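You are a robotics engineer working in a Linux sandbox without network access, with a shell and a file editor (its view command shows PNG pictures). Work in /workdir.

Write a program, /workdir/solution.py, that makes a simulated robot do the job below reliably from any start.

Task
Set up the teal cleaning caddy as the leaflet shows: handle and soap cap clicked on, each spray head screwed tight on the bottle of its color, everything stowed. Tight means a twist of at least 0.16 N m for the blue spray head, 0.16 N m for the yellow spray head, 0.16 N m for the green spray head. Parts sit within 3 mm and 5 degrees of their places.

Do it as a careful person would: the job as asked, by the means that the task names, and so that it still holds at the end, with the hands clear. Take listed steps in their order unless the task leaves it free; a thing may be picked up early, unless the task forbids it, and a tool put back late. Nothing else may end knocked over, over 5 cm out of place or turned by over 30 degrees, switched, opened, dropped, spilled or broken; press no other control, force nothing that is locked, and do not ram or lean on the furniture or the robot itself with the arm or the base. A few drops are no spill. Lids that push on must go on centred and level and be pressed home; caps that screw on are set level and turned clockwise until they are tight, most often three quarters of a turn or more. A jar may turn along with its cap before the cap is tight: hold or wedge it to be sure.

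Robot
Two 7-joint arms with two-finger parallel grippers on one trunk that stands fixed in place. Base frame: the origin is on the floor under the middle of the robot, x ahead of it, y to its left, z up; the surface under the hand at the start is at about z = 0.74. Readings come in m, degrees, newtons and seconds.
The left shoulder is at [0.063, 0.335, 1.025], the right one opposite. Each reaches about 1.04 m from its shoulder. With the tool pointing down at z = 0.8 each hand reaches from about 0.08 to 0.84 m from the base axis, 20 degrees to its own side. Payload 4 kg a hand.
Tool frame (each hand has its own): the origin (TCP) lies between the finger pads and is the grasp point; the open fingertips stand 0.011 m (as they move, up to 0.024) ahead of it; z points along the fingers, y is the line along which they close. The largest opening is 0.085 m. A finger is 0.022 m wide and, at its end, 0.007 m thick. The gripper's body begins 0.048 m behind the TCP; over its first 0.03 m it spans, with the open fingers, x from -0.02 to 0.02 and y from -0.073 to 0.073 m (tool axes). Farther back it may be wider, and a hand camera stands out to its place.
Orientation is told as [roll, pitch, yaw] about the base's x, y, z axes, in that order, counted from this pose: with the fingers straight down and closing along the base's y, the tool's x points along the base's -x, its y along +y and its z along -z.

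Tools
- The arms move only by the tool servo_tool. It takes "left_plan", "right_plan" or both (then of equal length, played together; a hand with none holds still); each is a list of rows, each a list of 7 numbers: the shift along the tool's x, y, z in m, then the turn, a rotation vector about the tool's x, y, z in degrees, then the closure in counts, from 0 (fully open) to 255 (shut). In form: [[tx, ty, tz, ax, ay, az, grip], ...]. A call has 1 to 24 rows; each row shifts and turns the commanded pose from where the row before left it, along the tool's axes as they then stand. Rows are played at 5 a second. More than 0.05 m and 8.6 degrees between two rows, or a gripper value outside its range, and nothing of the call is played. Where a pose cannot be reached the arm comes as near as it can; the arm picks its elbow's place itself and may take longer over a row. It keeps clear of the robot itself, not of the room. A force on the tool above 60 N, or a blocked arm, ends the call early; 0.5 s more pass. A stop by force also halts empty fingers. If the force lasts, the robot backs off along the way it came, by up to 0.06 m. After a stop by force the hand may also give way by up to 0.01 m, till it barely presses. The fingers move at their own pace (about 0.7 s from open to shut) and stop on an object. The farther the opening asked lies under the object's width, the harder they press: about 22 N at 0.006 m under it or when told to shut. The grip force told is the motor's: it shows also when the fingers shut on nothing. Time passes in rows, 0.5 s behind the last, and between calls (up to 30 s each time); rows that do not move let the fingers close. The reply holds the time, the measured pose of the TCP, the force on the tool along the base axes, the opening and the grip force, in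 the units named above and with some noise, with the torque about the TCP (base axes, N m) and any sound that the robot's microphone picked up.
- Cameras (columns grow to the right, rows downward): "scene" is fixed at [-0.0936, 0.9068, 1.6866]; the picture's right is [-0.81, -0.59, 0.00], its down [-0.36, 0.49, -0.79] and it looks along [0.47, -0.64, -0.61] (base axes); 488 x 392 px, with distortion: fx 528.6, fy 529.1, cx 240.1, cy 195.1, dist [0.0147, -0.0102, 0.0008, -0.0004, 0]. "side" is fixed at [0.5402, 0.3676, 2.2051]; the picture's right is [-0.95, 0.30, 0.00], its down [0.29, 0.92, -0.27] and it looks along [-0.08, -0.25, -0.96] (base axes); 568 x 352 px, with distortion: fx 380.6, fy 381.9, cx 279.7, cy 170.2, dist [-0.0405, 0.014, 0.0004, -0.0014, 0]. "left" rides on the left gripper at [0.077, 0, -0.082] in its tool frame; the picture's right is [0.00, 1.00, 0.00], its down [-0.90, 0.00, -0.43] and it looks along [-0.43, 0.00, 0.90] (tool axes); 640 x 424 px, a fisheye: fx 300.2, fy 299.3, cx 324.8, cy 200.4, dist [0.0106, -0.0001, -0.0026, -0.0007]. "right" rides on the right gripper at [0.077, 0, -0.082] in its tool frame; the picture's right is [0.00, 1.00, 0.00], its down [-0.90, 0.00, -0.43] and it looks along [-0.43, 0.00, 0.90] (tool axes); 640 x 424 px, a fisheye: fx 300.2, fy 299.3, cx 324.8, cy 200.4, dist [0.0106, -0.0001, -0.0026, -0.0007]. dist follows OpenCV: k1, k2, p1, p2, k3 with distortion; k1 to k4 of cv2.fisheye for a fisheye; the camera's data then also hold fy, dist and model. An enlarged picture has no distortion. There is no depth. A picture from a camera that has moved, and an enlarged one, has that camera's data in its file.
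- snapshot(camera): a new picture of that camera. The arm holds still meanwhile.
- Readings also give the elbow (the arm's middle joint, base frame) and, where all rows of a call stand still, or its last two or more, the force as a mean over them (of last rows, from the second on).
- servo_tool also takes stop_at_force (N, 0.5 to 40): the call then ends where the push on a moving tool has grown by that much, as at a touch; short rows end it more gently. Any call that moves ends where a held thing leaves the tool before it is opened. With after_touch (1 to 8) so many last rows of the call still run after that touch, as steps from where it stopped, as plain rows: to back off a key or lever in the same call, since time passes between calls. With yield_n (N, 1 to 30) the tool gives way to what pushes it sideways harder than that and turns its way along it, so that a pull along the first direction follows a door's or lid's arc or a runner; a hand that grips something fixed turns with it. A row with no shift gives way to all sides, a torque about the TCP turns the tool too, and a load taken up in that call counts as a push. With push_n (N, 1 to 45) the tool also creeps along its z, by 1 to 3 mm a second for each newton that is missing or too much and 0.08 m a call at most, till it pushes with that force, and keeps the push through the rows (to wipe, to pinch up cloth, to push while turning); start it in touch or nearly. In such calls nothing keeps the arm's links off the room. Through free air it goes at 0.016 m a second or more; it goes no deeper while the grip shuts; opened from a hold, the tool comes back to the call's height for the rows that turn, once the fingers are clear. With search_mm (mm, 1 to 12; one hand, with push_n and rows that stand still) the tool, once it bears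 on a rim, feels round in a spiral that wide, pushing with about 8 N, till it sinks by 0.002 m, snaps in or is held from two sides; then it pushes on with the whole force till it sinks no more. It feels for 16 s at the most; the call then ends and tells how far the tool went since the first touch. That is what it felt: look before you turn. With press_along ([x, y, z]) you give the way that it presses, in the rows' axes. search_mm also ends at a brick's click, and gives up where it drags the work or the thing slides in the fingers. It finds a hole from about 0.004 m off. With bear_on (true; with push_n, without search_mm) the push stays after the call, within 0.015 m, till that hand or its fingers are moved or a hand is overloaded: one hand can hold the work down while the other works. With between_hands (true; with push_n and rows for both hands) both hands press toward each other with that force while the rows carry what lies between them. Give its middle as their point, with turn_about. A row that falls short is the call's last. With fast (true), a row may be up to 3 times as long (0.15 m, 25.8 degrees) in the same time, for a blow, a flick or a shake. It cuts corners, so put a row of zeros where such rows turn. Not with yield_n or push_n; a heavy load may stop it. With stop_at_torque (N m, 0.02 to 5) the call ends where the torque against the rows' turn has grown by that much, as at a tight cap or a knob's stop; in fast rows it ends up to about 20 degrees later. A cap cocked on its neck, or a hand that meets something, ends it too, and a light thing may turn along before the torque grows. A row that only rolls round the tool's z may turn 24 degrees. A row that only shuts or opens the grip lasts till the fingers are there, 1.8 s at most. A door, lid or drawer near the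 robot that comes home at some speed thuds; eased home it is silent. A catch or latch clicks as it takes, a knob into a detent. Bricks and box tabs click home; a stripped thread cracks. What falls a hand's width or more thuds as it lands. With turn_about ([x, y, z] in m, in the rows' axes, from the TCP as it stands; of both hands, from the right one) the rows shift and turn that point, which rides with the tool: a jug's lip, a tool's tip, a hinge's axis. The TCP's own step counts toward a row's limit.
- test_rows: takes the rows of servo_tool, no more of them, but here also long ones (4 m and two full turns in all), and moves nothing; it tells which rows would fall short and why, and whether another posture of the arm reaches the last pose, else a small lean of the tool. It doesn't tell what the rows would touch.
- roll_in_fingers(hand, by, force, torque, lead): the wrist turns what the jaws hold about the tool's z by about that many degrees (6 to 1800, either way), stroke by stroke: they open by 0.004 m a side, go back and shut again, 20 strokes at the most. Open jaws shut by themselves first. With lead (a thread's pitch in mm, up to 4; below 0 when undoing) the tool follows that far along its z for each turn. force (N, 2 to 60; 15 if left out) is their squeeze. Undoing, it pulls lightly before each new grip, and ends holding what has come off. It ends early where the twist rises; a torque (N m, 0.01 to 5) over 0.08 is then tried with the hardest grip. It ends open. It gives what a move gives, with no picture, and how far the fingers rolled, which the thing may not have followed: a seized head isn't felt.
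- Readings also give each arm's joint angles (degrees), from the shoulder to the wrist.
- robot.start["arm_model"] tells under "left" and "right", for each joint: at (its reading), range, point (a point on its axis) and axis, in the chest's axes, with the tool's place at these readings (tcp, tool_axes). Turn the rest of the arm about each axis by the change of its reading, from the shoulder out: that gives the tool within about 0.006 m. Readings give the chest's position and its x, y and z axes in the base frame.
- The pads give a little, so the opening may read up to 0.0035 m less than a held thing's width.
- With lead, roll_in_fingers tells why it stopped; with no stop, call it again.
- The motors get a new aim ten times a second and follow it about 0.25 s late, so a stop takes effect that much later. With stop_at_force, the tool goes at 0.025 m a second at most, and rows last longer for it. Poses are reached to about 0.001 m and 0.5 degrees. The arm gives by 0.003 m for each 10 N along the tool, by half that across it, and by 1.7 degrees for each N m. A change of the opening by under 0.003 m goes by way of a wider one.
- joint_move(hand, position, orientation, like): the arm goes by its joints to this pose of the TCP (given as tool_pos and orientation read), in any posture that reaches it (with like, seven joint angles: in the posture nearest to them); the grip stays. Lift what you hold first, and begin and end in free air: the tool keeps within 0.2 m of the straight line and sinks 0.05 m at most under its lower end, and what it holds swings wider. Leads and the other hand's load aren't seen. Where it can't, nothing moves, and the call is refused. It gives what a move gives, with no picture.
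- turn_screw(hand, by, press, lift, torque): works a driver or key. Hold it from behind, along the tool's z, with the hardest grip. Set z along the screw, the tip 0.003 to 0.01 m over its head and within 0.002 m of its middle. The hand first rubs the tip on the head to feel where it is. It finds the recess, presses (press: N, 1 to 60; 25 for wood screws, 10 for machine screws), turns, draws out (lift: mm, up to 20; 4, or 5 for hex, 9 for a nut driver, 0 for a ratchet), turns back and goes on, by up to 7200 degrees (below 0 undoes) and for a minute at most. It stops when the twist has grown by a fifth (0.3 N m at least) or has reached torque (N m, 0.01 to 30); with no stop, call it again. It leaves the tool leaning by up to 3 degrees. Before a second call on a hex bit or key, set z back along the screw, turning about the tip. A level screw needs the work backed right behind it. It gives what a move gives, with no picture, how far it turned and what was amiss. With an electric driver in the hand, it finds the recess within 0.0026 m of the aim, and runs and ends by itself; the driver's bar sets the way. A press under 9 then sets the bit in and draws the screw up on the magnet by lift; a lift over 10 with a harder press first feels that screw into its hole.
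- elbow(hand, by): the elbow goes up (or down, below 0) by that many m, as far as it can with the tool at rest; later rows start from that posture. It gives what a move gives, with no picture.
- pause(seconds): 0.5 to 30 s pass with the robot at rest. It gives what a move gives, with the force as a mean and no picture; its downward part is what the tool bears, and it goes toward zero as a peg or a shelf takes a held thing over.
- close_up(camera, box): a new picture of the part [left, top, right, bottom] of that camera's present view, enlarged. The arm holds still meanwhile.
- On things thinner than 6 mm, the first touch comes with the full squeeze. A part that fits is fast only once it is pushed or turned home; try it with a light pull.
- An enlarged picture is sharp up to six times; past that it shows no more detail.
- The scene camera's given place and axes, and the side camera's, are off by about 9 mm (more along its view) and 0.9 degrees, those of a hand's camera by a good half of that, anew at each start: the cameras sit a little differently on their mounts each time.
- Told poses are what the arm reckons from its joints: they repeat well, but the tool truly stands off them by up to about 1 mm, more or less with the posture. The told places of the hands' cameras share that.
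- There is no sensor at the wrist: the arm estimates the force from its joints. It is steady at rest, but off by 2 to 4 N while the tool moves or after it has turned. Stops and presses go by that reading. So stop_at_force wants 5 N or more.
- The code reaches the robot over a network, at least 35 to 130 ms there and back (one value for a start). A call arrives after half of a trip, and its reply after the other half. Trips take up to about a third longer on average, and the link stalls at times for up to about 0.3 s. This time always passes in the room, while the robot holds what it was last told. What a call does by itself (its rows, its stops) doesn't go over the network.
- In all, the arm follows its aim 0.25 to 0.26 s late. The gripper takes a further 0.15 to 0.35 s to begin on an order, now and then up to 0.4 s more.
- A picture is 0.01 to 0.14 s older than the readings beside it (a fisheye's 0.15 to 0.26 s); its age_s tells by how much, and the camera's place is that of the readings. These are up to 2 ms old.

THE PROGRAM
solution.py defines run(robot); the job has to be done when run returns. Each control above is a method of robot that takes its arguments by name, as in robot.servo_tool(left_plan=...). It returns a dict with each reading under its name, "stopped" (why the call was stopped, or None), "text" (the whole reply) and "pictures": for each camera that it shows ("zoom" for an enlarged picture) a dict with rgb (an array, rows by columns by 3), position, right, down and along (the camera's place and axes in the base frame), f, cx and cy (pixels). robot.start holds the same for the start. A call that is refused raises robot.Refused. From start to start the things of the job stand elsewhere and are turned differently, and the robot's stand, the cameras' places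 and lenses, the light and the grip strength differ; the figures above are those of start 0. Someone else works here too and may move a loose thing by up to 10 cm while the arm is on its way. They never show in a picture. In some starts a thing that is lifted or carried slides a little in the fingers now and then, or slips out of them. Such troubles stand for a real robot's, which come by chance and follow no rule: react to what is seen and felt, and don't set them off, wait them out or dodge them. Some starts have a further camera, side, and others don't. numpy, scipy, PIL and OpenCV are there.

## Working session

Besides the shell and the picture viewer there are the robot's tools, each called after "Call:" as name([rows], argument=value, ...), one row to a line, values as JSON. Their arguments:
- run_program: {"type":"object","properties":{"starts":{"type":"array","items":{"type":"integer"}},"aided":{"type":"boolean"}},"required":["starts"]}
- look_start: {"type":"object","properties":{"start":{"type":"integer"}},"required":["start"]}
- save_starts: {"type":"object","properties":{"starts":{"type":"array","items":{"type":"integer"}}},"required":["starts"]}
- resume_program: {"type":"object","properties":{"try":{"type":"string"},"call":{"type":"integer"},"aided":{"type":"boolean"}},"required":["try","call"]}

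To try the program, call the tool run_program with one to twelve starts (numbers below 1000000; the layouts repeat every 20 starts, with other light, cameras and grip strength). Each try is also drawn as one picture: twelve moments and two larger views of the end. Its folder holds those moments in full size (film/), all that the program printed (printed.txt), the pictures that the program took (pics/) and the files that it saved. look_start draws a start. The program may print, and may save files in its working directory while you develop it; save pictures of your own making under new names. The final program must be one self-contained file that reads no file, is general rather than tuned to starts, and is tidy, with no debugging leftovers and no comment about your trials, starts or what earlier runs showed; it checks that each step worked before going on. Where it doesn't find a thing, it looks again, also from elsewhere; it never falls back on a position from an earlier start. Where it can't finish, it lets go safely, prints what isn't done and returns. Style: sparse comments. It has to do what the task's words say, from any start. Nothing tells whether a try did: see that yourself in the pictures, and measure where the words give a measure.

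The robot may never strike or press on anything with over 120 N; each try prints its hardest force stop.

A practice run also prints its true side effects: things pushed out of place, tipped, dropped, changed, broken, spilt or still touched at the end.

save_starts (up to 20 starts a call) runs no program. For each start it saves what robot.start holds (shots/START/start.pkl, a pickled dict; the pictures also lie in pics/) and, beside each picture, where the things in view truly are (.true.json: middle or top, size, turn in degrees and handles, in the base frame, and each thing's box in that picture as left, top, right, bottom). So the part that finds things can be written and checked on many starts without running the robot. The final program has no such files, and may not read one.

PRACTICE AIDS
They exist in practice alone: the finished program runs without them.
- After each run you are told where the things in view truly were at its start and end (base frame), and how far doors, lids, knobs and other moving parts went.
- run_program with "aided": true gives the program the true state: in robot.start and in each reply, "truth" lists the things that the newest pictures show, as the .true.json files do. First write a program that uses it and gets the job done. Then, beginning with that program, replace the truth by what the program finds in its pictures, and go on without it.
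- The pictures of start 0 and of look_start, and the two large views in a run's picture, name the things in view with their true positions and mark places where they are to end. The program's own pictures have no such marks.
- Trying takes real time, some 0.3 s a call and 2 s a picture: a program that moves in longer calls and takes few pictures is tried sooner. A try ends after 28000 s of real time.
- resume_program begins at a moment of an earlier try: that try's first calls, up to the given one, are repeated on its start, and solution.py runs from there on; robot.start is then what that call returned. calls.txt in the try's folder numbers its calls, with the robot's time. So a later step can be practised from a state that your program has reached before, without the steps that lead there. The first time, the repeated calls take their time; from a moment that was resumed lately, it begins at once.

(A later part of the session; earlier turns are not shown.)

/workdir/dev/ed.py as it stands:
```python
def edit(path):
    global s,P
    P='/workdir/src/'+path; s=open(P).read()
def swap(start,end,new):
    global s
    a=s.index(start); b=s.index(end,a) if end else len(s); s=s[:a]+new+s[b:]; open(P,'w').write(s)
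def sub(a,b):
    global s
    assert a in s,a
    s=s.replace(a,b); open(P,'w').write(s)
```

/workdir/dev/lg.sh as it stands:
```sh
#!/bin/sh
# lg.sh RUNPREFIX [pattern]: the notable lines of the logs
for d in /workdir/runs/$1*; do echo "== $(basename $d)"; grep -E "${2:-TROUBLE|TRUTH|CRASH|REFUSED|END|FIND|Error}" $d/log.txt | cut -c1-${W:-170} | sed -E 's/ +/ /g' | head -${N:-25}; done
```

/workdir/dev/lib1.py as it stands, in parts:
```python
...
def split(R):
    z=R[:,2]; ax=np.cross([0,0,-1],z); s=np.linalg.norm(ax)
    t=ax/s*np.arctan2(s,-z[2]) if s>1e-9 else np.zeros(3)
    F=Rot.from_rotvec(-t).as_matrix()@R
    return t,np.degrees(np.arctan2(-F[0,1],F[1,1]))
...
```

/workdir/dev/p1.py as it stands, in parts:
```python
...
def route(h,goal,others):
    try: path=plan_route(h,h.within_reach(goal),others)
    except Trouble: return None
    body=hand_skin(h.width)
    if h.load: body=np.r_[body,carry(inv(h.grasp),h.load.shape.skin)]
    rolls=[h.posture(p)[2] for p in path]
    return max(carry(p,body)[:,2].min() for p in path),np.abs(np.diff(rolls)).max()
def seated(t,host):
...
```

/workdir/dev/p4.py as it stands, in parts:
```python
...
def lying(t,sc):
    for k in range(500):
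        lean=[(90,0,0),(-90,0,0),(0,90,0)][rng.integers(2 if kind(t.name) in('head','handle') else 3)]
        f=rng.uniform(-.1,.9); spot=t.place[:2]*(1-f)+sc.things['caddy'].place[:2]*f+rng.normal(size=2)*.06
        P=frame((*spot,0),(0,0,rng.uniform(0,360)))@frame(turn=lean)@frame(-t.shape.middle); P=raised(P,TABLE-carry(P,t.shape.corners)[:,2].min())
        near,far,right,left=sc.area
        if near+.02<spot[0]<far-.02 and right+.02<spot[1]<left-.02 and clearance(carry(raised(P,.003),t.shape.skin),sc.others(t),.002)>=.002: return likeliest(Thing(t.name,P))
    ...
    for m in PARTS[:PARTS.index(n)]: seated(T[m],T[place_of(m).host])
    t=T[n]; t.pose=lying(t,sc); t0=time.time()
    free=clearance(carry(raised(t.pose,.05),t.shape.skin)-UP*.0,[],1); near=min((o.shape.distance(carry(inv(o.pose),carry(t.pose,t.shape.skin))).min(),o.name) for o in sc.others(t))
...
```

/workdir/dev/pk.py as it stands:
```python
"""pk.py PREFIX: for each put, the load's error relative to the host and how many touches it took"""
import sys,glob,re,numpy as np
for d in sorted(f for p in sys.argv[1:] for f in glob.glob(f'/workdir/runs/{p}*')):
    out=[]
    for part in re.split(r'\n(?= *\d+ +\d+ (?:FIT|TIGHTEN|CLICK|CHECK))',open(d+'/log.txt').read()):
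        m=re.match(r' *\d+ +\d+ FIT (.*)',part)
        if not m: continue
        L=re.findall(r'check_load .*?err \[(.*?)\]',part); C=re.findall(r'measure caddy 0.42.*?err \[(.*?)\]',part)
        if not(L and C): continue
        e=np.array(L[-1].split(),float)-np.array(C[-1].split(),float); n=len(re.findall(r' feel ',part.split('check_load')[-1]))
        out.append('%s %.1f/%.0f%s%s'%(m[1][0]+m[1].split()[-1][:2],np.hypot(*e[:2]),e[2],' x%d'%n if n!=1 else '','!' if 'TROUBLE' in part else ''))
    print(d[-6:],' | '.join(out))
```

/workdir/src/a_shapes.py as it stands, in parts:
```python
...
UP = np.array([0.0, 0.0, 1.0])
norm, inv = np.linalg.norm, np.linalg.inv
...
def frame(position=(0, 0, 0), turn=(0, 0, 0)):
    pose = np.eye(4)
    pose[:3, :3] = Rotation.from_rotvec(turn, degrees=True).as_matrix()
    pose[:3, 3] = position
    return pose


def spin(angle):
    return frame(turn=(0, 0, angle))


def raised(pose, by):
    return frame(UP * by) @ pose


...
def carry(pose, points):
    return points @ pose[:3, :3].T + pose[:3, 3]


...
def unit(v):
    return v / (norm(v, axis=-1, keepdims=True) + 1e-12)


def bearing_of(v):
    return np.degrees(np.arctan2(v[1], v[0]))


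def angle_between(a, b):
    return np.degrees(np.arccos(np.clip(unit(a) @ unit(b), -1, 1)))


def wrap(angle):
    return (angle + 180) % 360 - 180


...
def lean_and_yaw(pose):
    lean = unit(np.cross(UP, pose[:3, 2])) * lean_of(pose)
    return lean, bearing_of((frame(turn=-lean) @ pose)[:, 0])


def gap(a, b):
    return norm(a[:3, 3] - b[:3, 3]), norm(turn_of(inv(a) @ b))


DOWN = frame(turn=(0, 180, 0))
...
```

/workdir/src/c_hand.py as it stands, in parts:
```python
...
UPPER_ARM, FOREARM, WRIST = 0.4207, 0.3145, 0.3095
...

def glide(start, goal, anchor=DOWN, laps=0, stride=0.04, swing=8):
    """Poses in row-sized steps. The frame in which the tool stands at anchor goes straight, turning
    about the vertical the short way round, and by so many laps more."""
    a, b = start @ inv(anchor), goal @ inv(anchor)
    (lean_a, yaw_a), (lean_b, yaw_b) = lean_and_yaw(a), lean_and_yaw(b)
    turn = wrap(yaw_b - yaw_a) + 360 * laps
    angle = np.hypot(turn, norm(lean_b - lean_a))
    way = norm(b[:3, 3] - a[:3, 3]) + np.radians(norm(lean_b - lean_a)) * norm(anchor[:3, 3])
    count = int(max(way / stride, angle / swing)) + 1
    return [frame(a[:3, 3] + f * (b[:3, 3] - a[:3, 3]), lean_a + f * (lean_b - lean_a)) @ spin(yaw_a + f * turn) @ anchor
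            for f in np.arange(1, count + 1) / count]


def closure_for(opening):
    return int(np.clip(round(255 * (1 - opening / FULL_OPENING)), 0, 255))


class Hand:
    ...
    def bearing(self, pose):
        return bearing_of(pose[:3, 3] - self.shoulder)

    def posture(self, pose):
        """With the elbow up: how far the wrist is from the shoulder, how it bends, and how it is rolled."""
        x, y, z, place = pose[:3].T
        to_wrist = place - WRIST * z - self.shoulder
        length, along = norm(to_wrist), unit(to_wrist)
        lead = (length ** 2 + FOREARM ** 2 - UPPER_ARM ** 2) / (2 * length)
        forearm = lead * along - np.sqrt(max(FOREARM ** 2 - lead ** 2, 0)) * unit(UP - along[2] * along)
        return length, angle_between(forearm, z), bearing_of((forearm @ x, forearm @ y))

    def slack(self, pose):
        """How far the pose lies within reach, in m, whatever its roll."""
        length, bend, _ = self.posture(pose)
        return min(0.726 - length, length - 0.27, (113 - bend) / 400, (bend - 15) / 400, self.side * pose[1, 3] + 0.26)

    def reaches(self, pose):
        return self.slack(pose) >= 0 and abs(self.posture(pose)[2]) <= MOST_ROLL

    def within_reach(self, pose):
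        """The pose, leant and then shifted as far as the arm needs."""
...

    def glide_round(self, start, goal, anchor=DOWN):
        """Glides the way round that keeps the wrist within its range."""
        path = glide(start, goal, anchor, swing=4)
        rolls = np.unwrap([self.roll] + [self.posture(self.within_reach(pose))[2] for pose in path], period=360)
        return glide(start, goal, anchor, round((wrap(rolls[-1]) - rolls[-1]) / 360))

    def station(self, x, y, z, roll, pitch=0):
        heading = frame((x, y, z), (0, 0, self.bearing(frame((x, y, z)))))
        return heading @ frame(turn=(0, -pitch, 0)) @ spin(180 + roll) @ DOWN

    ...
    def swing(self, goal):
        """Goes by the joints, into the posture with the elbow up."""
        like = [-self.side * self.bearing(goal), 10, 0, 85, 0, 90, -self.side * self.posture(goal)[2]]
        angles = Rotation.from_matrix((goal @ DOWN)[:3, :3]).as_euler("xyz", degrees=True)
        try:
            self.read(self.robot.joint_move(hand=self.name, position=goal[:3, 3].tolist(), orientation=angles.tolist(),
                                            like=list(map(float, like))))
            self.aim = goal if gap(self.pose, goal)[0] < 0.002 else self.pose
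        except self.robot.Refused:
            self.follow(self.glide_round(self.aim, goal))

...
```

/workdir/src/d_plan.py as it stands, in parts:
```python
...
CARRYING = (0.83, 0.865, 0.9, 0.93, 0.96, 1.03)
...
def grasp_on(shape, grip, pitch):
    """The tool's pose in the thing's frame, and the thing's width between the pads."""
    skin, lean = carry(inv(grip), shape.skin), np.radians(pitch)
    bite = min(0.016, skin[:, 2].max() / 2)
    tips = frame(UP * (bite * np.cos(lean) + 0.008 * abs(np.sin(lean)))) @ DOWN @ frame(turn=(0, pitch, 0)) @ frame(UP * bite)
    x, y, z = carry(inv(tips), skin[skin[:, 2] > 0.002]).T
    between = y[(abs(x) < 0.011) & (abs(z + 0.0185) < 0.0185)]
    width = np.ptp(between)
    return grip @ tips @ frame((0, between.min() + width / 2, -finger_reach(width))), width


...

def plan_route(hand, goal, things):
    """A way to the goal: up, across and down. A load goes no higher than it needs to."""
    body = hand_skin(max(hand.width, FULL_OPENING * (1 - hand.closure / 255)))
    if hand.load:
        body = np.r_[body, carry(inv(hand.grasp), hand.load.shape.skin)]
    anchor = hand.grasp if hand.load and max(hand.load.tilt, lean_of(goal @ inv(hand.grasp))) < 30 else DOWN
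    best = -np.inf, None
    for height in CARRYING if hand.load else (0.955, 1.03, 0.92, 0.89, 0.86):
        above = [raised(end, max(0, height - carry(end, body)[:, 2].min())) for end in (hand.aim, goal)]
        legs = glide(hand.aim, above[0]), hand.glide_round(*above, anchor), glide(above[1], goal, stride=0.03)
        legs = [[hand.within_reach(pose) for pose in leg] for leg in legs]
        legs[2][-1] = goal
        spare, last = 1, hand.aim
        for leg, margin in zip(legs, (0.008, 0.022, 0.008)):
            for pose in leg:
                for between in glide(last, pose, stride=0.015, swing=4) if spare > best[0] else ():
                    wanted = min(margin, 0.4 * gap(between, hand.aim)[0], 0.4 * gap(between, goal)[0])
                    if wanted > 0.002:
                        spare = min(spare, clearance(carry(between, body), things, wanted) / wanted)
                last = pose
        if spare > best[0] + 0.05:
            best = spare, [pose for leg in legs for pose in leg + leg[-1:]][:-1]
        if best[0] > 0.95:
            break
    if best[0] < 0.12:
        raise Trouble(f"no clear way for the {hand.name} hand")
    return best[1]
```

Call:
run_program(starts=[96,88,80,93], aided=true)

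```text
start 96: the program ran to its end; ended at 944 s after 485 calls; force stops 0; side effects: none; picture: runs/028_start96/film.png
truly, at the start (base frame, m): cleaning caddy middle [0.582, 0.107, 0.77], turned -155.0 degrees; blue spray bottle middle [0.849, 0.383, 0.808], turned 92.0 degrees; yellow spray bottle middle [0.612, 0.3, 0.808], turned 70.0 degrees; green spray bottle middle [0.449, 0.304, 0.808], turned -57.0 degrees; dryer sheet box middle [0.743, -0.152, 0.79], turned -79.0 degrees; eraser pad middle [0.841, -0.218, 0.787], turned 0.0 degrees; soap bottle middle [0.465, -0.111, 0.791], turned -98.0 degrees; trash bag roll middle [0.658, -0.124, 0.787], turned 166.0 degrees; scrub brush middle [0.555, -0.104, 0.789], turned -99.0 degrees; caddy handle middle [0.724, -0.35, 0.826], turned -22.0 degrees; blue spray head middle [0.531, 0.434, 0.84], turned -91.0 degrees; yellow spray head middle [0.616, 0.432, 0.84], turned -91.0 degrees; green spray head middle [0.701, 0.43, 0.84], turned -91.0 degrees; soap cap middle [0.583, -0.167, 0.75], turned -137.0 degrees
truly, at the end (base frame, m): cleaning caddy middle [0.58, 0.105, 0.77], turned -155.0 degrees; blue spray bottle middle [0.676, 0.096, 0.812], turned 42.0 degrees; yellow spray bottle middle [0.601, 0.062, 0.812], turned 19.0 degrees; green spray bottle middle [0.527, 0.027, 0.812], turned -107.0 degrees; dryer sheet box middle [0.641, 0.189, 0.794], turned -155.0 degrees; eraser pad middle [0.586, 0.164, 0.791], turned 25.0 degrees; soap bottle middle [0.543, 0.143, 0.795], turned -27.0 degrees; trash bag roll middle [0.501, 0.124, 0.791], turned 147.0 degrees; scrub brush middle [0.462, 0.104, 0.793], turned -119.0 degrees; caddy handle middle [0.58, 0.105, 0.825], turned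 25.0 degrees; blue spray head middle [0.681, 0.084, 0.845], turned 115.0 degrees; yellow spray head middle [0.607, 0.05, 0.845], turned 115.0 degrees; green spray head middle [0.532, 0.015, 0.845], turned 115.0 degrees; soap cap middle [0.543, 0.143, 0.844], turned -7.0 degrees; drying stand middle [0.616, 0.419, 0.8], turned -91.0 degrees
The caddy is set up.

start 88: the program ran to its end; ended at 945 s after 497 calls; force stops 0; side effects: none; picture: runs/028_start88/film.png
truly, at the start (base frame, m): cleaning caddy middle [0.672, 0.04, 0.77], turned -90.0 degrees; blue spray bottle middle [0.506, 0.191, 0.808], turned -42.0 degrees; yellow spray bottle middle [0.527, 0.006, 0.808], turned 161.0 degrees; green spray bottle middle [0.534, 0.415, 0.808], turned 56.0 degrees; dryer sheet box middle [0.728, -0.211, 0.79], turned 68.0 degrees; eraser pad middle [0.858, -0.299, 0.787], turned 58.0 degrees; soap bottle middle [0.557, -0.135, 0.791], turned 107.0 degrees; trash bag roll middle [0.76, -0.329, 0.787], turned 130.0 degrees; scrub brush middle [0.528, -0.267, 0.789], turned -89.0 degrees; caddy handle middle [0.616, -0.398, 0.826], turned 0.0 degrees; blue spray head middle [0.664, 0.308, 0.84], turned -89.0 degrees; yellow spray head middle [0.749, 0.31, 0.84], turned -89.0 degrees; green spray head middle [0.834, 0.311, 0.84], turned -89.0 degrees; soap cap middle [0.766, -0.477, 0.75], turned -135.0 degrees; drying stand middle [0.749, 0.296, 0.8], turned -89.0 degrees
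truly, at the end (base frame, m): cleaning caddy middle [0.675, 0.039, 0.77], turned -90.0 degrees; blue spray bottle middle [0.72, 0.122, 0.812], turned -48.0 degrees; yellow spray bottle middle [0.723, 0.04, 0.812], turned 170.0 degrees; green spray bottle middle [0.72, -0.043, 0.812], turned 1.0 degrees; dryer sheet box middle [0.624, 0.13, 0.794], turned 90.0 degrees; eraser pad middle [0.625, 0.069, 0.791], turned -90.0 degrees; soap bottle middle [0.625, 0.023, 0.795], turned 122.0 degrees; trash bag roll middle [0.623, -0.023, 0.791], turned -170.0 degrees; scrub brush middle [0.625, -0.068, 0.793], turned -29.0 degrees; caddy handle middle [0.675, 0.039, 0.825], turned 90.0 degrees; blue spray head middle [0.733, 0.122, 0.845], turned -179.0 degrees; yellow spray head middle [0.736, 0.04, 0.845], turned -179.0 degrees; green spray head middle [0.733, -0.043, 0.845], turned -180.0 degrees; soap cap middle [0.625, 0.023, 0.844], turned -74.0 degrees
The caddy is set up.

start 80: the program ran to its end; ended at 791 s after 431 calls; force stops 0; side effects: none; picture: runs/028_start80/film.png
truly, at the start (base frame, m): cleaning caddy middle [0.5, 0.025, 0.77], turned 6.0 degrees; blue spray bottle middle [0.57, 0.207, 0.808], turned 3.0 degrees; yellow spray bottle middle [0.652, 0.196, 0.808], turned 115.0 degrees; green spray bottle middle [0.405, 0.234, 0.808], turned 29.0 degrees; dryer sheet box middle [0.587, -0.112, 0.79], turned 0.0 degrees; eraser pad middle [0.609, -0.339, 0.787], turned 116.0 degrees; soap bottle middle [0.439, -0.203, 0.791], turned -124.0 degrees; trash bag roll middle [0.454, -0.12, 0.787], turned -40.0 degrees; scrub brush middle [0.522, -0.204, 0.789], turned -97.0 degrees; caddy handle middle [0.577, -0.444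, 0.826], turned -2.0 degrees; blue spray head middle [0.599, 0.365, 0.84], turned -94.0 degrees; yellow spray head middle [0.683, 0.359, 0.84], turned -94.0 degrees; green spray head middle [0.768, 0.354, 0.84], turned -94.0 degrees; soap cap middle [0.599, -0.25, 0.75], turned 100.0 degrees
truly, at the end (base frame, m): cleaning caddy middle [0.5, 0.023, 0.77], turned 6.0 degrees; blue spray bottle middle [0.414, 0.063, 0.812], turned -25.0 degrees; yellow spray bottle middle [0.496, 0.071, 0.812], turned 47.0 degrees; green spray bottle middle [0.578, 0.077, 0.812], turned 0.0 degrees; dryer sheet box middle [0.414, -0.035, 0.794], turned 5.0 degrees; eraser pad middle [0.475, -0.03, 0.791], turned 6.0 degrees; soap bottle middle [0.521, -0.023, 0.795], turned 166.0 degrees; trash bag roll middle [0.569, -0.02, 0.791], turned -94.0 degrees; scrub brush middle [0.613, -0.016, 0.793], turned -121.0 degrees; caddy handle middle [0.5, 0.023, 0.825], turned 6.0 degrees; blue spray head middle [0.413, 0.076, 0.845], turned -84.0 degrees; yellow spray head middle [0.494, 0.084, 0.845], turned -84.0 degrees; green spray head middle [0.576, 0.091, 0.845], turned -84.0 degrees; soap cap middle [0.521, -0.023, 0.844], turned 150.0 degrees; slotted holder middle [0.577, -0.442, 0.758], turned -92.0 degrees
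The caddy is set up.

start 93: the program ran to its end; ended at 876 s after 475 calls; force stops 0; side effects: none; picture: runs/028_start93/film.png
truly, at the start (base frame, m): cleaning caddy middle [0.633, 0.042, 0.77], turned -12.0 degrees; blue spray bottle middle [0.566, 0.515, 0.808], turned 146.0 degrees; yellow spray bottle middle [0.667, 0.24, 0.808], turned -124.0 degrees; green spray bottle middle [0.533, 0.261, 0.808], turned -108.0 degrees; dryer sheet box middle [0.668, -0.126, 0.79], turned 104.0 degrees; eraser pad middle [0.747, -0.244, 0.787], turned 99.0 degrees; soap bottle middle [0.59, -0.188, 0.791], turned 1.0 degrees; trash bag roll middle [0.548, -0.12, 0.787], turned -70.0 degrees; scrub brush middle [0.62, -0.325, 0.789], turned 168.0 degrees; caddy handle middle [0.628, -0.416, 0.826], turned 6.0 degrees; blue spray head middle [0.576, 0.378, 0.84], turned -90.0 degrees; yellow spray head middle [0.661, 0.378, 0.84], turned -90.0 degrees; green spray head middle [0.746, 0.378, 0.84], turned -90.0 degrees; soap cap middle [0.53, -0.272, 0.75], turned -147.0 degrees
truly, at the end (base frame, m): cleaning caddy middle [0.629, 0.041, 0.77], turned -13.0 degrees; blue spray bottle middle [0.558, 0.105, 0.812], turned 80.0 degrees; yellow spray bottle middle [0.639, 0.087, 0.812], turned -62.0 degrees; green spray bottle middle [0.718, 0.069, 0.812], turned -31.0 degrees; dryer sheet box middle [0.529, 0.013, 0.794], turned -13.0 degrees; eraser pad middle [0.587, -0.001, 0.791], turned 167.0 degrees; soap bottle middle [0.633, -0.011, 0.795], turned -87.0 degrees; trash bag roll middle [0.678, -0.022, 0.791], turned -143.0 degrees; scrub brush middle [0.725, -0.03, 0.793], turned 171.0 degrees; caddy handle middle [0.629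, 0.041, 0.825], turned -13.0 degrees; blue spray head middle [0.561, 0.118, 0.845], turned -102.0 degrees; yellow spray head middle [0.642, 0.1, 0.845], turned -102.0 degrees; green spray head middle [0.721, 0.082, 0.845], turned -102.0 degrees; soap cap middle [0.633, -0.011, 0.844], turned -85.0 degrees
The caddy is set up.
```

```bash
cd /workdir; cp -r src src_bak2; N=30 W=130 sh dev/lg.sh 028 "TROUBLE|REFUSED|END|FIND|SET_ASIDE|heard: [^s]|CLICK|note"; python3 dev/pk.py 028; grep -c TIGHTEN runs/028*/log.txt; grep -h "slide_of" runs/028*/log.txt | awk '{print $NF*1000}' | sort -n | tail -12 | tr '\n' ' '
```

```text
== 028_start80
 14 29 note caddy [499.5 24.9 740.1] -> None seated False fast False
 14 29 note caddy [500.2 25. 739.8] -> None seated False fast False
 14 29 note handle [ 577.7 -444.8 745.8] -> None seated False fast False
 14 29 note blue head [598. 351.6 860.1] -> None seated False fast False
 14 29 note yellow head [681.9 346.3 859.9] -> None seated False fast False
 14 29 note green head [766.7 340.7 859.9] -> None seated False fast False
 14 29 note blue bottle [570.2 206.9 740.3] -> None seated False fast False
 14 29 note yellow bottle [652. 196.1 740.3] -> None seated False fast False
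 14 29 note green bottle [405.1 233.4 740.3] -> None seated False fast False
 14 29 note dryer box [ 587.6 -111.6 739.9] -> None seated False fast False
 14 29 note soap [ 439.1 -203.1 739.8] -> None seated False fast False
 14 29 note bag roll [ 454.5 -119.7 739.9] -> None seated False fast False
 14 29 note brush [ 522.4 -204.3 740. ] -> None seated False fast False
 14 29 note leaflet [770.6 -90.8 740.2] -> None seated False fast False
 14 29 note eraser [ 609.6 -339. 739.8] -> None seated False fast False
 14 29 note soap cap [ 600.2 -249.9 739.9] -> None seated False fast False
 179 329 TROUBLE the yellow head isn't where it was
 180 331 FIND yellow head
 186 345 note yellow head [496.3 71.3 870.4] -> None seated True fast False
 431 791 END cpu 129
== 028_start88
 14 29 note caddy [672.5 40.2 740.2] -> None seated False fast False
 14 29 note caddy [672.6 39.6 740. ] -> None seated False fast False
 14 29 note handle [ 616.4 -398.4 745.8] -> None seated False fast False
 14 29 note blue head [664.1 295. 860.1] -> None seated False fast False
 14 29 note yellow head [749.5 296.4 860. ] -> None seated False fast False
 14 29 note green head [834.2 297.5 860. ] -> None seated False fast False
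 14 29 note blue bottle [506.5 190.6 740.4] -> None seated False fast False
 14 29 note yellow bottle [527.5 5.6 740.6] -> None seated False fast False
 14 29 note green bottle [534.5 415.6 740.2] -> None seated False fast False
 14 29 note dryer box [ 728.2 -210.9 740. ] -> None seated False fast False
 14 29 note soap [ 557.6 -135.1 740.1] -> None seated False fast False
 14 29 note bag roll [ 759.9 -328.6 739.9] -> None seated False fast False
 14 29 note brush [ 528.3 -267.7 740. ] -> None seated False fast False
 14 29 note leaflet [887.6 -25.9 740. ] -> None seated False fast False
 14 29 note eraser [ 858.9 -298.8 739.9] -> None seated False fast False
 14 29 note soap cap [ 765.4 -477.8 739.9] -> None seated False fast False
 336 659 SET_ASIDE right
 342 676 FIND eraser
 351 700 note eraser [ 650.7 -258.2 739.6] -> None seated False fast False
 497 945 END cpu 131
== 028_start93
 14 28 note caddy [634. 40. 740.1] -> None seated False fast False
 14 28 note caddy [633.5 41.6 739.9] -> None seated False fast False
 14 28 note handle [ 628.8 -416.3 745.9] -> None seated False fast False
 14 28 note blue head [576.3 364.5 859.8] -> None seated False fast False
 14 28 note yellow head [661.1 364.7 859.9] -> None seated False fast False
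 14 28 note green head [745.7 364.4 859.8] -> None seated False fast False
 14 28 note blue bottle [566.4 515.2 740.1] -> None seated False fast False
 14 28 note yellow bottle [667.4 239.5 740.2] -> None seated False fast False
 14 28 note green bottle [533.1 261.3 740.2] -> None seated False fast False
 14 28 note dryer box [ 668.8 -127. 740.2] -> None seated False fast False
 14 28 note soap [ 590.5 -188.5 740.2] -> None seated False fast False
 14 28 note bag roll [ 548.6 -120.4 740. ] -> None seated False fast False
 14 28 note brush [ 621.6 -326.3 740. ] -> None seated False fast False
 14 28 note leaflet [935.7 14.5 740.1] -> None seated False fast False
 14 28 note eraser [ 746.6 -244.2 740.1] -> None seated False fast False
 14 28 note soap cap [ 531.3 -273. 740. ] -> None seated False fast False
 475 876 END cpu 126
== 028_start96
 14 32 note caddy [583.6 105.2 739.6] -> None seated False fast False
 14 32 note caddy [583.1 105.6 739.9] -> None seated False fast False
 14 32 note handle [ 723.7 -351.1 746. ] -> None seated False fast False
 14 32 note blue head [532.6 418.9 859.7] -> None seated False fast False
 14 32 note yellow head [617.4 417.1 860. ] -> None seated False fast False
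 14 32 note green head [701.8 415.1 859.8] -> None seated False fast False
 14 32 note blue bottle [850.7 381.2 740. ] -> None seated False fast False
 14 32 note yellow bottle [613.4 298.8 740. ] -> None seated False fast False
 14 32 note green bottle [450.3 303.4 740.1] -> None seated False fast False
 14 32 note dryer box [ 743.5 -153.5 740. ] -> None seated False fast False
 14 32 note soap [ 465. -111.9 740.2] -> None seated False fast False
 14 32 note bag roll [ 658.4 -125.5 740.2] -> None seated False fast False
 14 32 note brush [ 555.8 -105.2 740.1] -> None seated False fast False
 14 32 note leaflet [878.4 95.2 740.2] -> None seated False fast False
 14 32 note eraser [ 840.7 -219.1 740.1] -> None seated False fast False
 14 32 note soap cap [ 583.6 -167.7 740. ] -> None seated False fast False
 312 607 SET_ASIDE right
 317 618 FIND eraser
 324 635 note eraser [ 499.1 -440.8 739.7] -> None seated False fast False
 426 799 TROUBLE the bag roll isn't where it was
 427 801 FIND bag roll
 439 829 note bag roll [502. 123. 743.4] -> None seated True fast False
 485 944 END cpu 154
tart80 hha 1.3/-0 | bbo 0.4/1 | ybo 0.8/0 | gbo 0.1/0 | bhe 0.3/0 | yhe 0.9/0 | ghe 1.2/0 | dbo 0.4/0 | eer 0.8/-0 | sso 0.9/0 | sca 1.6/-1 | bro 1.5/-0 | bbr 1.4/0
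tart88 hha 1.4/0 x4 | bbo 0.4/0 | ybo 0.9/0 | gbo 0.2/0 | bhe 1.5/0 | yhe 1.4/1 | ghe 1.1/1 x2 | dbo 0.3/0 | eer 0.6/-0 | sso 0.9/-0 | sca 0.6/0 | bro 1.2/1 | bbr 1.0/0
tart93 hha 1.0/-0 | bbo 0.4/-0 | ybo 0.7/0 | gbo 0.4/1 | bhe 0.3/0 | yhe 1.1/1 | ghe 0.8/1 | dbo 1.2/2 | eer 0.2/-0 x2 | sso 0.4/-0 | sca 0.9/-1 | bro 0.7/0 | bbr 0.8/0
tart96 hha 2.0/-0 | bbo 0.5/0 | ybo 0.3/-0 | gbo 0.6/0 | bhe 0.6/0 | yhe 1.2/0 | ghe 0.6/1 | dbo 1.1/1 | eer 0.7/0 x3 | sso 0.8/0 | sca 1.4/-0 | bro 0.6/1! | bbr 1.2/0
runs/028_start80/log.txt:4
runs/028_start88/log.txt:3
runs/028_start93/log.txt:3
runs/028_start96/log.txt:3
0.2879 0.3027 0.3223 0.3836 0.447 0.4764 0.4779 0.5383 0.6391 0.6476 0.749 0.7982 
```

View /workdir/runs/028_start88/film.png

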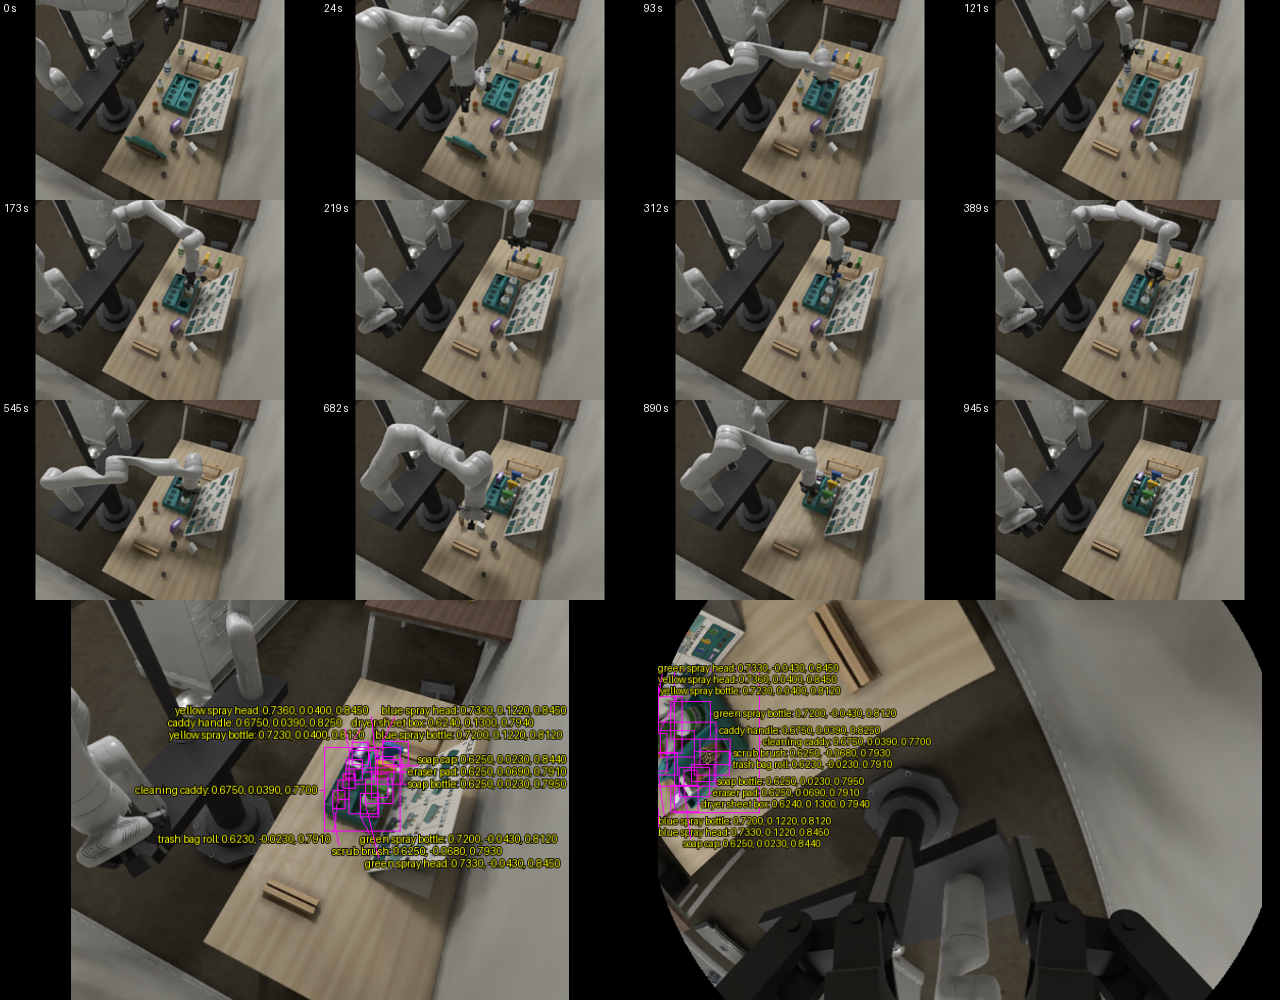

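```bash
cd /workdir/dev; export OMP_NUM_THREADS=1 OPENBLAS_NUM_THREADS=1; python3 - <<'E'
from ed import *
edit('c_hand.py')
swap("def glide(","def closure_for",'''def glide(start, goal, stride=0.04, swing=8, least=1):
    """Poses in row-sized steps, along a straight line and the short way round."""
    (lean_a, yaw_a), (lean_b, yaw_b) = lean_and_yaw(start @ DOWN), lean_and_yaw(goal @ DOWN)
    shift, lean, turn = goal[:3, 3] - start[:3, 3], lean_b - lean_a, wrap(yaw_b - yaw_a)
    count = int(max(norm(shift) / stride, np.hypot(turn, norm(lean)) / swing, least - 1)) + 1
    return [frame(start[:3, 3] + f * shift, lean_a + f * lean) @ spin(yaw_a + f * turn) @ DOWN
            for f in np.arange(1, count + 1) / count]


''')
swap("    def posture(","    def reaches(",'''    def posture(self, pose):
        """With the elbow up: how far the wrist is from the shoulder, and how it is bent, rolled and swivelled."""
        x, y, z, place = pose[:3].T
        to_wrist = place - WRIST * z - self.shoulder
        length, along, side = norm(to_wrist), unit(to_wrist), unit(np.cross(UP, to_wrist))
        lead = (length ** 2 + FOREARM ** 2 - UPPER_ARM ** 2) / (2 * length)
        forearm = unit(lead * along + np.sqrt(max(FOREARM ** 2 - lead ** 2, 0)) * np.cross(side, along))
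        swivel = bearing_of((z @ np.cross(side, forearm), z @ side))
        return length, angle_between(forearm, z), bearing_of((forearm @ x, forearm @ y)), swivel

    def slack(self, pose):
        """How far the pose lies within reach, in m, whatever its roll."""
        length, bend, _, swivel = self.posture(pose)
        wrist = min(113 - bend, bend - 15, 135 - abs(swivel))
        return min(0.726 - length, length - 0.27, wrist / 400, self.side * pose[1, 3] + 0.26)

''')
swap("    def glide_round(","    def station(",'''    def glide_round(self, start, goal):
        """Glides with the wrist rolling evenly, which keeps it within its range."""
        first, last = self.roll + wrap(self.posture(start)[2] - self.roll), self.posture(goal)[2]
        path = [self.within_reach(pose) for pose in glide(start, goal, least=1 + abs(last - first) / 7)]
        return [pose @ spin(self.posture(pose)[2] - roll) for pose, roll in zip(path, np.linspace(first, last, len(path) + 1)[1:])]

''')
sub('''        like = [-self.side * self.bearing(goal), 10, 0, 85, 0, 90, -self.side * self.posture(goal)[2]]''','''        like = [-self.side * self.bearing(goal), 10, 0, 85, 0, 90, -self.side * self.posture(goal)[2]]''')
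edit('d_plan.py')
sub('''    between = y[(abs(x) < 0.011) & (abs(z + 0.0185) < 0.0185)]
''','''    between = np.sort(y[(abs(x) < 0.011) & (abs(z + 0.0185) < 0.0185)])
    between = min(np.split(between, np.flatnonzero(np.diff(between) > 0.02) + 1), key=lambda part: abs(part.mean()))
''')
swap("    anchor = hand.grasp if","        spare, last = 1",'''    best = -np.inf, None
    for height in CARRYING if hand.load else (0.955, 1.03, 0.92, 0.89, 0.86):
        def above(pose):
            return hand.within_reach(raised(pose, max(0, height - carry(pose, body)[:, 2].min())))

        up, down = above(hand.aim), above(goal)
        legs = rising(hand, hand.aim, up), [above(pose) for pose in hand.glide_round(up, down)], rising(hand, goal, down)
        legs[2][:] = legs[2][-2::-1] + [goal]
''')
sub("def plan_route(",'''def rising(hand, start, top):
    rise = top[2, 3] - start[2, 3]
    return [hand.within_reach(raised(start, by)) for by in np.linspace(0, rise, int(rise / 0.035) + 2)[1:]]


def plan_route(''')
E
sed -n '/^def rising/,$p' ../src/d_plan.py
```

```text
def rising(hand, start, top):
    rise = top[2, 3] - start[2, 3]
    return [hand.within_reach(raised(start, by)) for by in np.linspace(0, rise, int(rise / 0.035) + 2)[1:]]


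def plan_route(hand, goal, things):
    """A way to the goal: up, across and down. A load goes no higher than it needs to."""
    body = hand_skin(max(hand.width, FULL_OPENING * (1 - hand.closure / 255)))
    if hand.load:
        body = np.r_[body, carry(inv(hand.grasp), hand.load.shape.skin)]
    best = -np.inf, None
    for height in CARRYING if hand.load else (0.955, 1.03, 0.92, 0.89, 0.86):
        def above(pose):
            return hand.within_reach(raised(pose, max(0, height - carry(pose, body)[:, 2].min())))

        up, down = above(hand.aim), above(goal)
        legs = rising(hand, hand.aim, up), [above(pose) for pose in hand.glide_round(up, down)], rising(hand, goal, down)
        legs[2][:] = legs[2][-2::-1] + [goal]
        spare, last = 1, hand.aim
        for leg, margin in zip(legs, (0.008, 0.022, 0.008)):
            for pose in leg:
                for between in glide(last, pose, stride=0.015, swing=4) if spare > best[0] else ():
                    wanted = min(margin, 0.4 * gap(between, hand.aim)[0], 0.4 * gap(between, goal)[0])
                    if wanted > 0.002:
                        spare = min(spare, clearance(carry(between, body), things, wanted) / wanted)
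                last = pose
        if spare > best[0] + 0.05:
            best = spare, [pose for leg in legs for pose in leg + leg[-1:]][:-1]
        if best[0] > 0.95:
            break
    if best[0] < 0.12:
        raise Trouble(f"no clear way for the {hand.name} hand")
    return best[1]
```

```bash
cd /workdir/dev; export OMP_NUM_THREADS=1 OPENBLAS_NUM_THREADS=1; python3 - <<'E'
from ed import *
edit('d_plan.py')
swap("def rising(","def plan_route","")
swap("    best = -np.inf, None\n    for height in CARRYING","        spare, last = 1",'''
    def climb(pose, height):
        rise = max(0, height - carry(pose, body)[:, 2].min())
        return [hand.within_reach(raised(pose, by)) for by in np.linspace(0, rise, int(rise / 0.035) + 2)[1:]]

    best = -np.inf, None
    for height in CARRYING if hand.load else (0.955, 1.03, 0.92, 0.89, 0.86):
        up, down = climb(hand.aim, height), climb(goal, height)[::-1]
        legs = up, [climb(pose, height)[-1] for pose in hand.glide_round(up[-1], down[0])], down[1:] + [goal]
''')
edit('../dev/p1.py')
sub("    return max(carry(p,body)[:,2].min() for p in path),np.abs(np.diff(rolls)).max()","    return max(carry(p,body)[:,2].min() for p in path),max(np.abs(np.diff(rolls)).max(),max(gap(a,b)[1] for a,b in zip(path,path[1:])))")
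edit('../dev/p4.py')
sub("t=T[n]; t.pose=lying(t,sc); t0=time.time()","t=T[n]; P=lying(t,sc); t0=time.time()\n    if P is None: continue\n    t.pose=P")
E
grep -n "glide(" ../src/[c-f]*.py | grep -v "^../src/c_hand.py:1[0-9]:" | cut -c1-150
(timeout 570 python3 p4.py 3 45 > /tmp/a.txt 2>&1 & timeout 570 python3 p4.py 4 45 > /tmp/b.txt 2>&1; wait); cat /tmp/a.txt /tmp/b.txt | sed -E 's/ +/ /g' > /tmp/c.txt; wc -l < /tmp/c.txt; grep -E "NOPLAN|NOROUTE|NOWAY|LOOP|Error|/[3-9][0-9]|/[1-9][0-9][0-9]" /tmp/c.txt | sort -k2,3
```

```text
../src/c_hand.py:99:        path = [self.within_reach(pose) for pose in glide(start, goal, least=1 + abs(last - first) / 7)]
../src/c_hand.py:120:            steps += [pose] if shift < 0.049 and turn < (25 if options.get("fast") else 8.5) else glide(last, pose, swing=6)
../src/c_hand.py:143:            self.aim, poses = self.pose, glide(self.pose, goal)
../src/c_hand.py:148:        self.follow(glide(self.aim, goal, stride=stride))
../src/c_hand.py:163:        return bool(self.play(glide(self.aim, goal, stride=0.005) + [goal], stop_at_force=force))
../src/c_hand.py:167:        return self.play(glide(self.aim, aim, stride=0.007) + [aim])
../src/d_plan.py:244:                for between in glide(last, pose, stride=0.015, swing=4) if spare > best[0] else ():
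../src/f_job.py:311:            poses = glide(hand.aim, poses[0], stride=0.008) + poses
89
 0 bag roll [ 0.55 -0.14] top -90 near brush 8: r8.0 p22>16 w34 l20 NOROUTE ASIDE[ 0.51 -0.3 ] t90 r9.3 p22>74 w33 l20 h0.90/17 30s
 1 bag roll [ 0.85 -0.59] top -21 near holder 90: r7.8 p32>32 w34 l20 h0.96/9 ASIDE[0.54 0.17] t90 r5.5 p24>66 w33 l20 h0.95/46 13s
13 blue bottle [0.61 0.47] top 151 near stand 10: l2.9 p50>40 w27 l20 NOROUTE 4s
 5 blue head [0.46 0.49] top-109 near stand -0: l16.1 p32>32 w80 l20 h0.94/9 ASIDE[0.83 0.44] t90 l14.9 p32>32 w80 l20 h0.83/2 ASIDE[0.83 0.44] t90 l14.9 p32>32 w80 l20 h0.83/2 ASIDE[0.83 0.44] t90 **LOOP 16s
11 blue head [0.48 0.32] top -12 near caddy 18: **NOPLAN 6s
18 blue head [0.56 0.14] top-133 near stand 7: **NOPLAN 16s
 9 brush [ 0.6 -0.26] top-174 near caddy 2: **NOPLAN 26s
 2 dryer box [ 0.57 -0.22] top -0 near caddy 18: **NOPLAN 6s
12 dryer box [0.64 0.1 ] top 87 near leaflet -0: l6.2 p58>32 w30 l20 h0.96/7 NOWAY 5s
12 dryer box [0.65 0.07] top -83 near leaflet -0: r6.7 p8>8 w30 l20 h0.90/8 ASIDE[ 0.72 -0.34] t90 r5.2 p0>0 w30 l20 h0.83/0 ASIDE[ 0.72 -0.34] t90 r5.2 p0>0 w30 l20 h0.83/0 ASIDE[ 0.72 -0.34] t90 **LOOP 43s
14 dryer box [ 0.46 -0.45] top 105 near soap 6: r5.6 p8>8 w70 l20 h0.87/7 ASIDE[ 0.58 -0.45] t90 r5.4 p0>0 w70 l20 h0.83/0 ASIDE[ 0.58 -0.45] t90 r5.4 p0>0 w70 l20 h0.83/0 ASIDE[ 0.58 -0.45] t90 **LOOP 34s
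 5 eraser [ 0.55 -0.19] top 122 near caddy 52: r4.8 p24>66 w24 l20 h0.83/45 ASIDE[ 0.54 -0.2 ] t0 r2.8 p0>0 w24 l20 h0.93/7 25s
14 eraser [ 0.4 -0.16] top-109 near caddy 27: r6.7 p24>66 w24 l20 h0.83/105 1s
16 eraser [ 0.72 -0.06] top-178 near leaflet 3: r4.8 p0>0 w24 l20 h0.86/3 ASIDE[ 0.55 -0.43] t90 r4.6 p0>0 w24 l20 h0.83/0 ASIDE[ 0.55 -0.43] t90 r4.6 p0>0 w24 l20 h0.83/0 ASIDE[ 0.55 -0.43] t90 **LOOP 35s
 5 green head [0.63 0.26] top 79 near stand -1: **NOPLAN 8s
 1 handle [ 0.64 -0.56] top 151 near holder -0: r9.5 p16>90 w19 l20 h0.90/114 2s
 6 handle [ 0.62 -0.56] top-158 near holder 5: r9.3 p0>90 w19 l20 h0.96/59 3s
 0 soap [ 0.51 -0.13] top 124 near brush 5: **NOPLAN 44s
 3 soap cap [ 0.62 -0.08] top-155 near brush 16: **NOPLAN 25s
 9 soap cap [ 0.38 -0.06] top 73 near caddy 10: **NOPLAN 27s
14 soap cap [ 0.83 -0.3 ] top -78 near leaflet 35: **NOPLAN 8s
 0 yellow head [0.65 0.26] top 100 near stand -1: **NOPLAN 9s
 5 yellow head [0.65 0.26] top 45 near stand -1: **NOPLAN 5s
 7 yellow head [0.64 0.33] top -26 near stand 10: **NOPLAN 5s
12 yellow head [0.51 0.41] top-107 near stand 7: l7.7 p32>58 w80 l20 NOROUTE 2s
16 yellow head [0.47 0.25] top 135 near caddy 14: l8.3 p8>8 w80 l20 h0.83/7 ASIDE[0.49 0.3 ] t90 l8.3 p8>8 w80 l20 h0.83/0 ASIDE[0.49 0.3 ] t90 l8.3 p8>8 w80 l20 h0.83/0 ASIDE[0.49 0.3 ] t90 **LOOP 32s
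```

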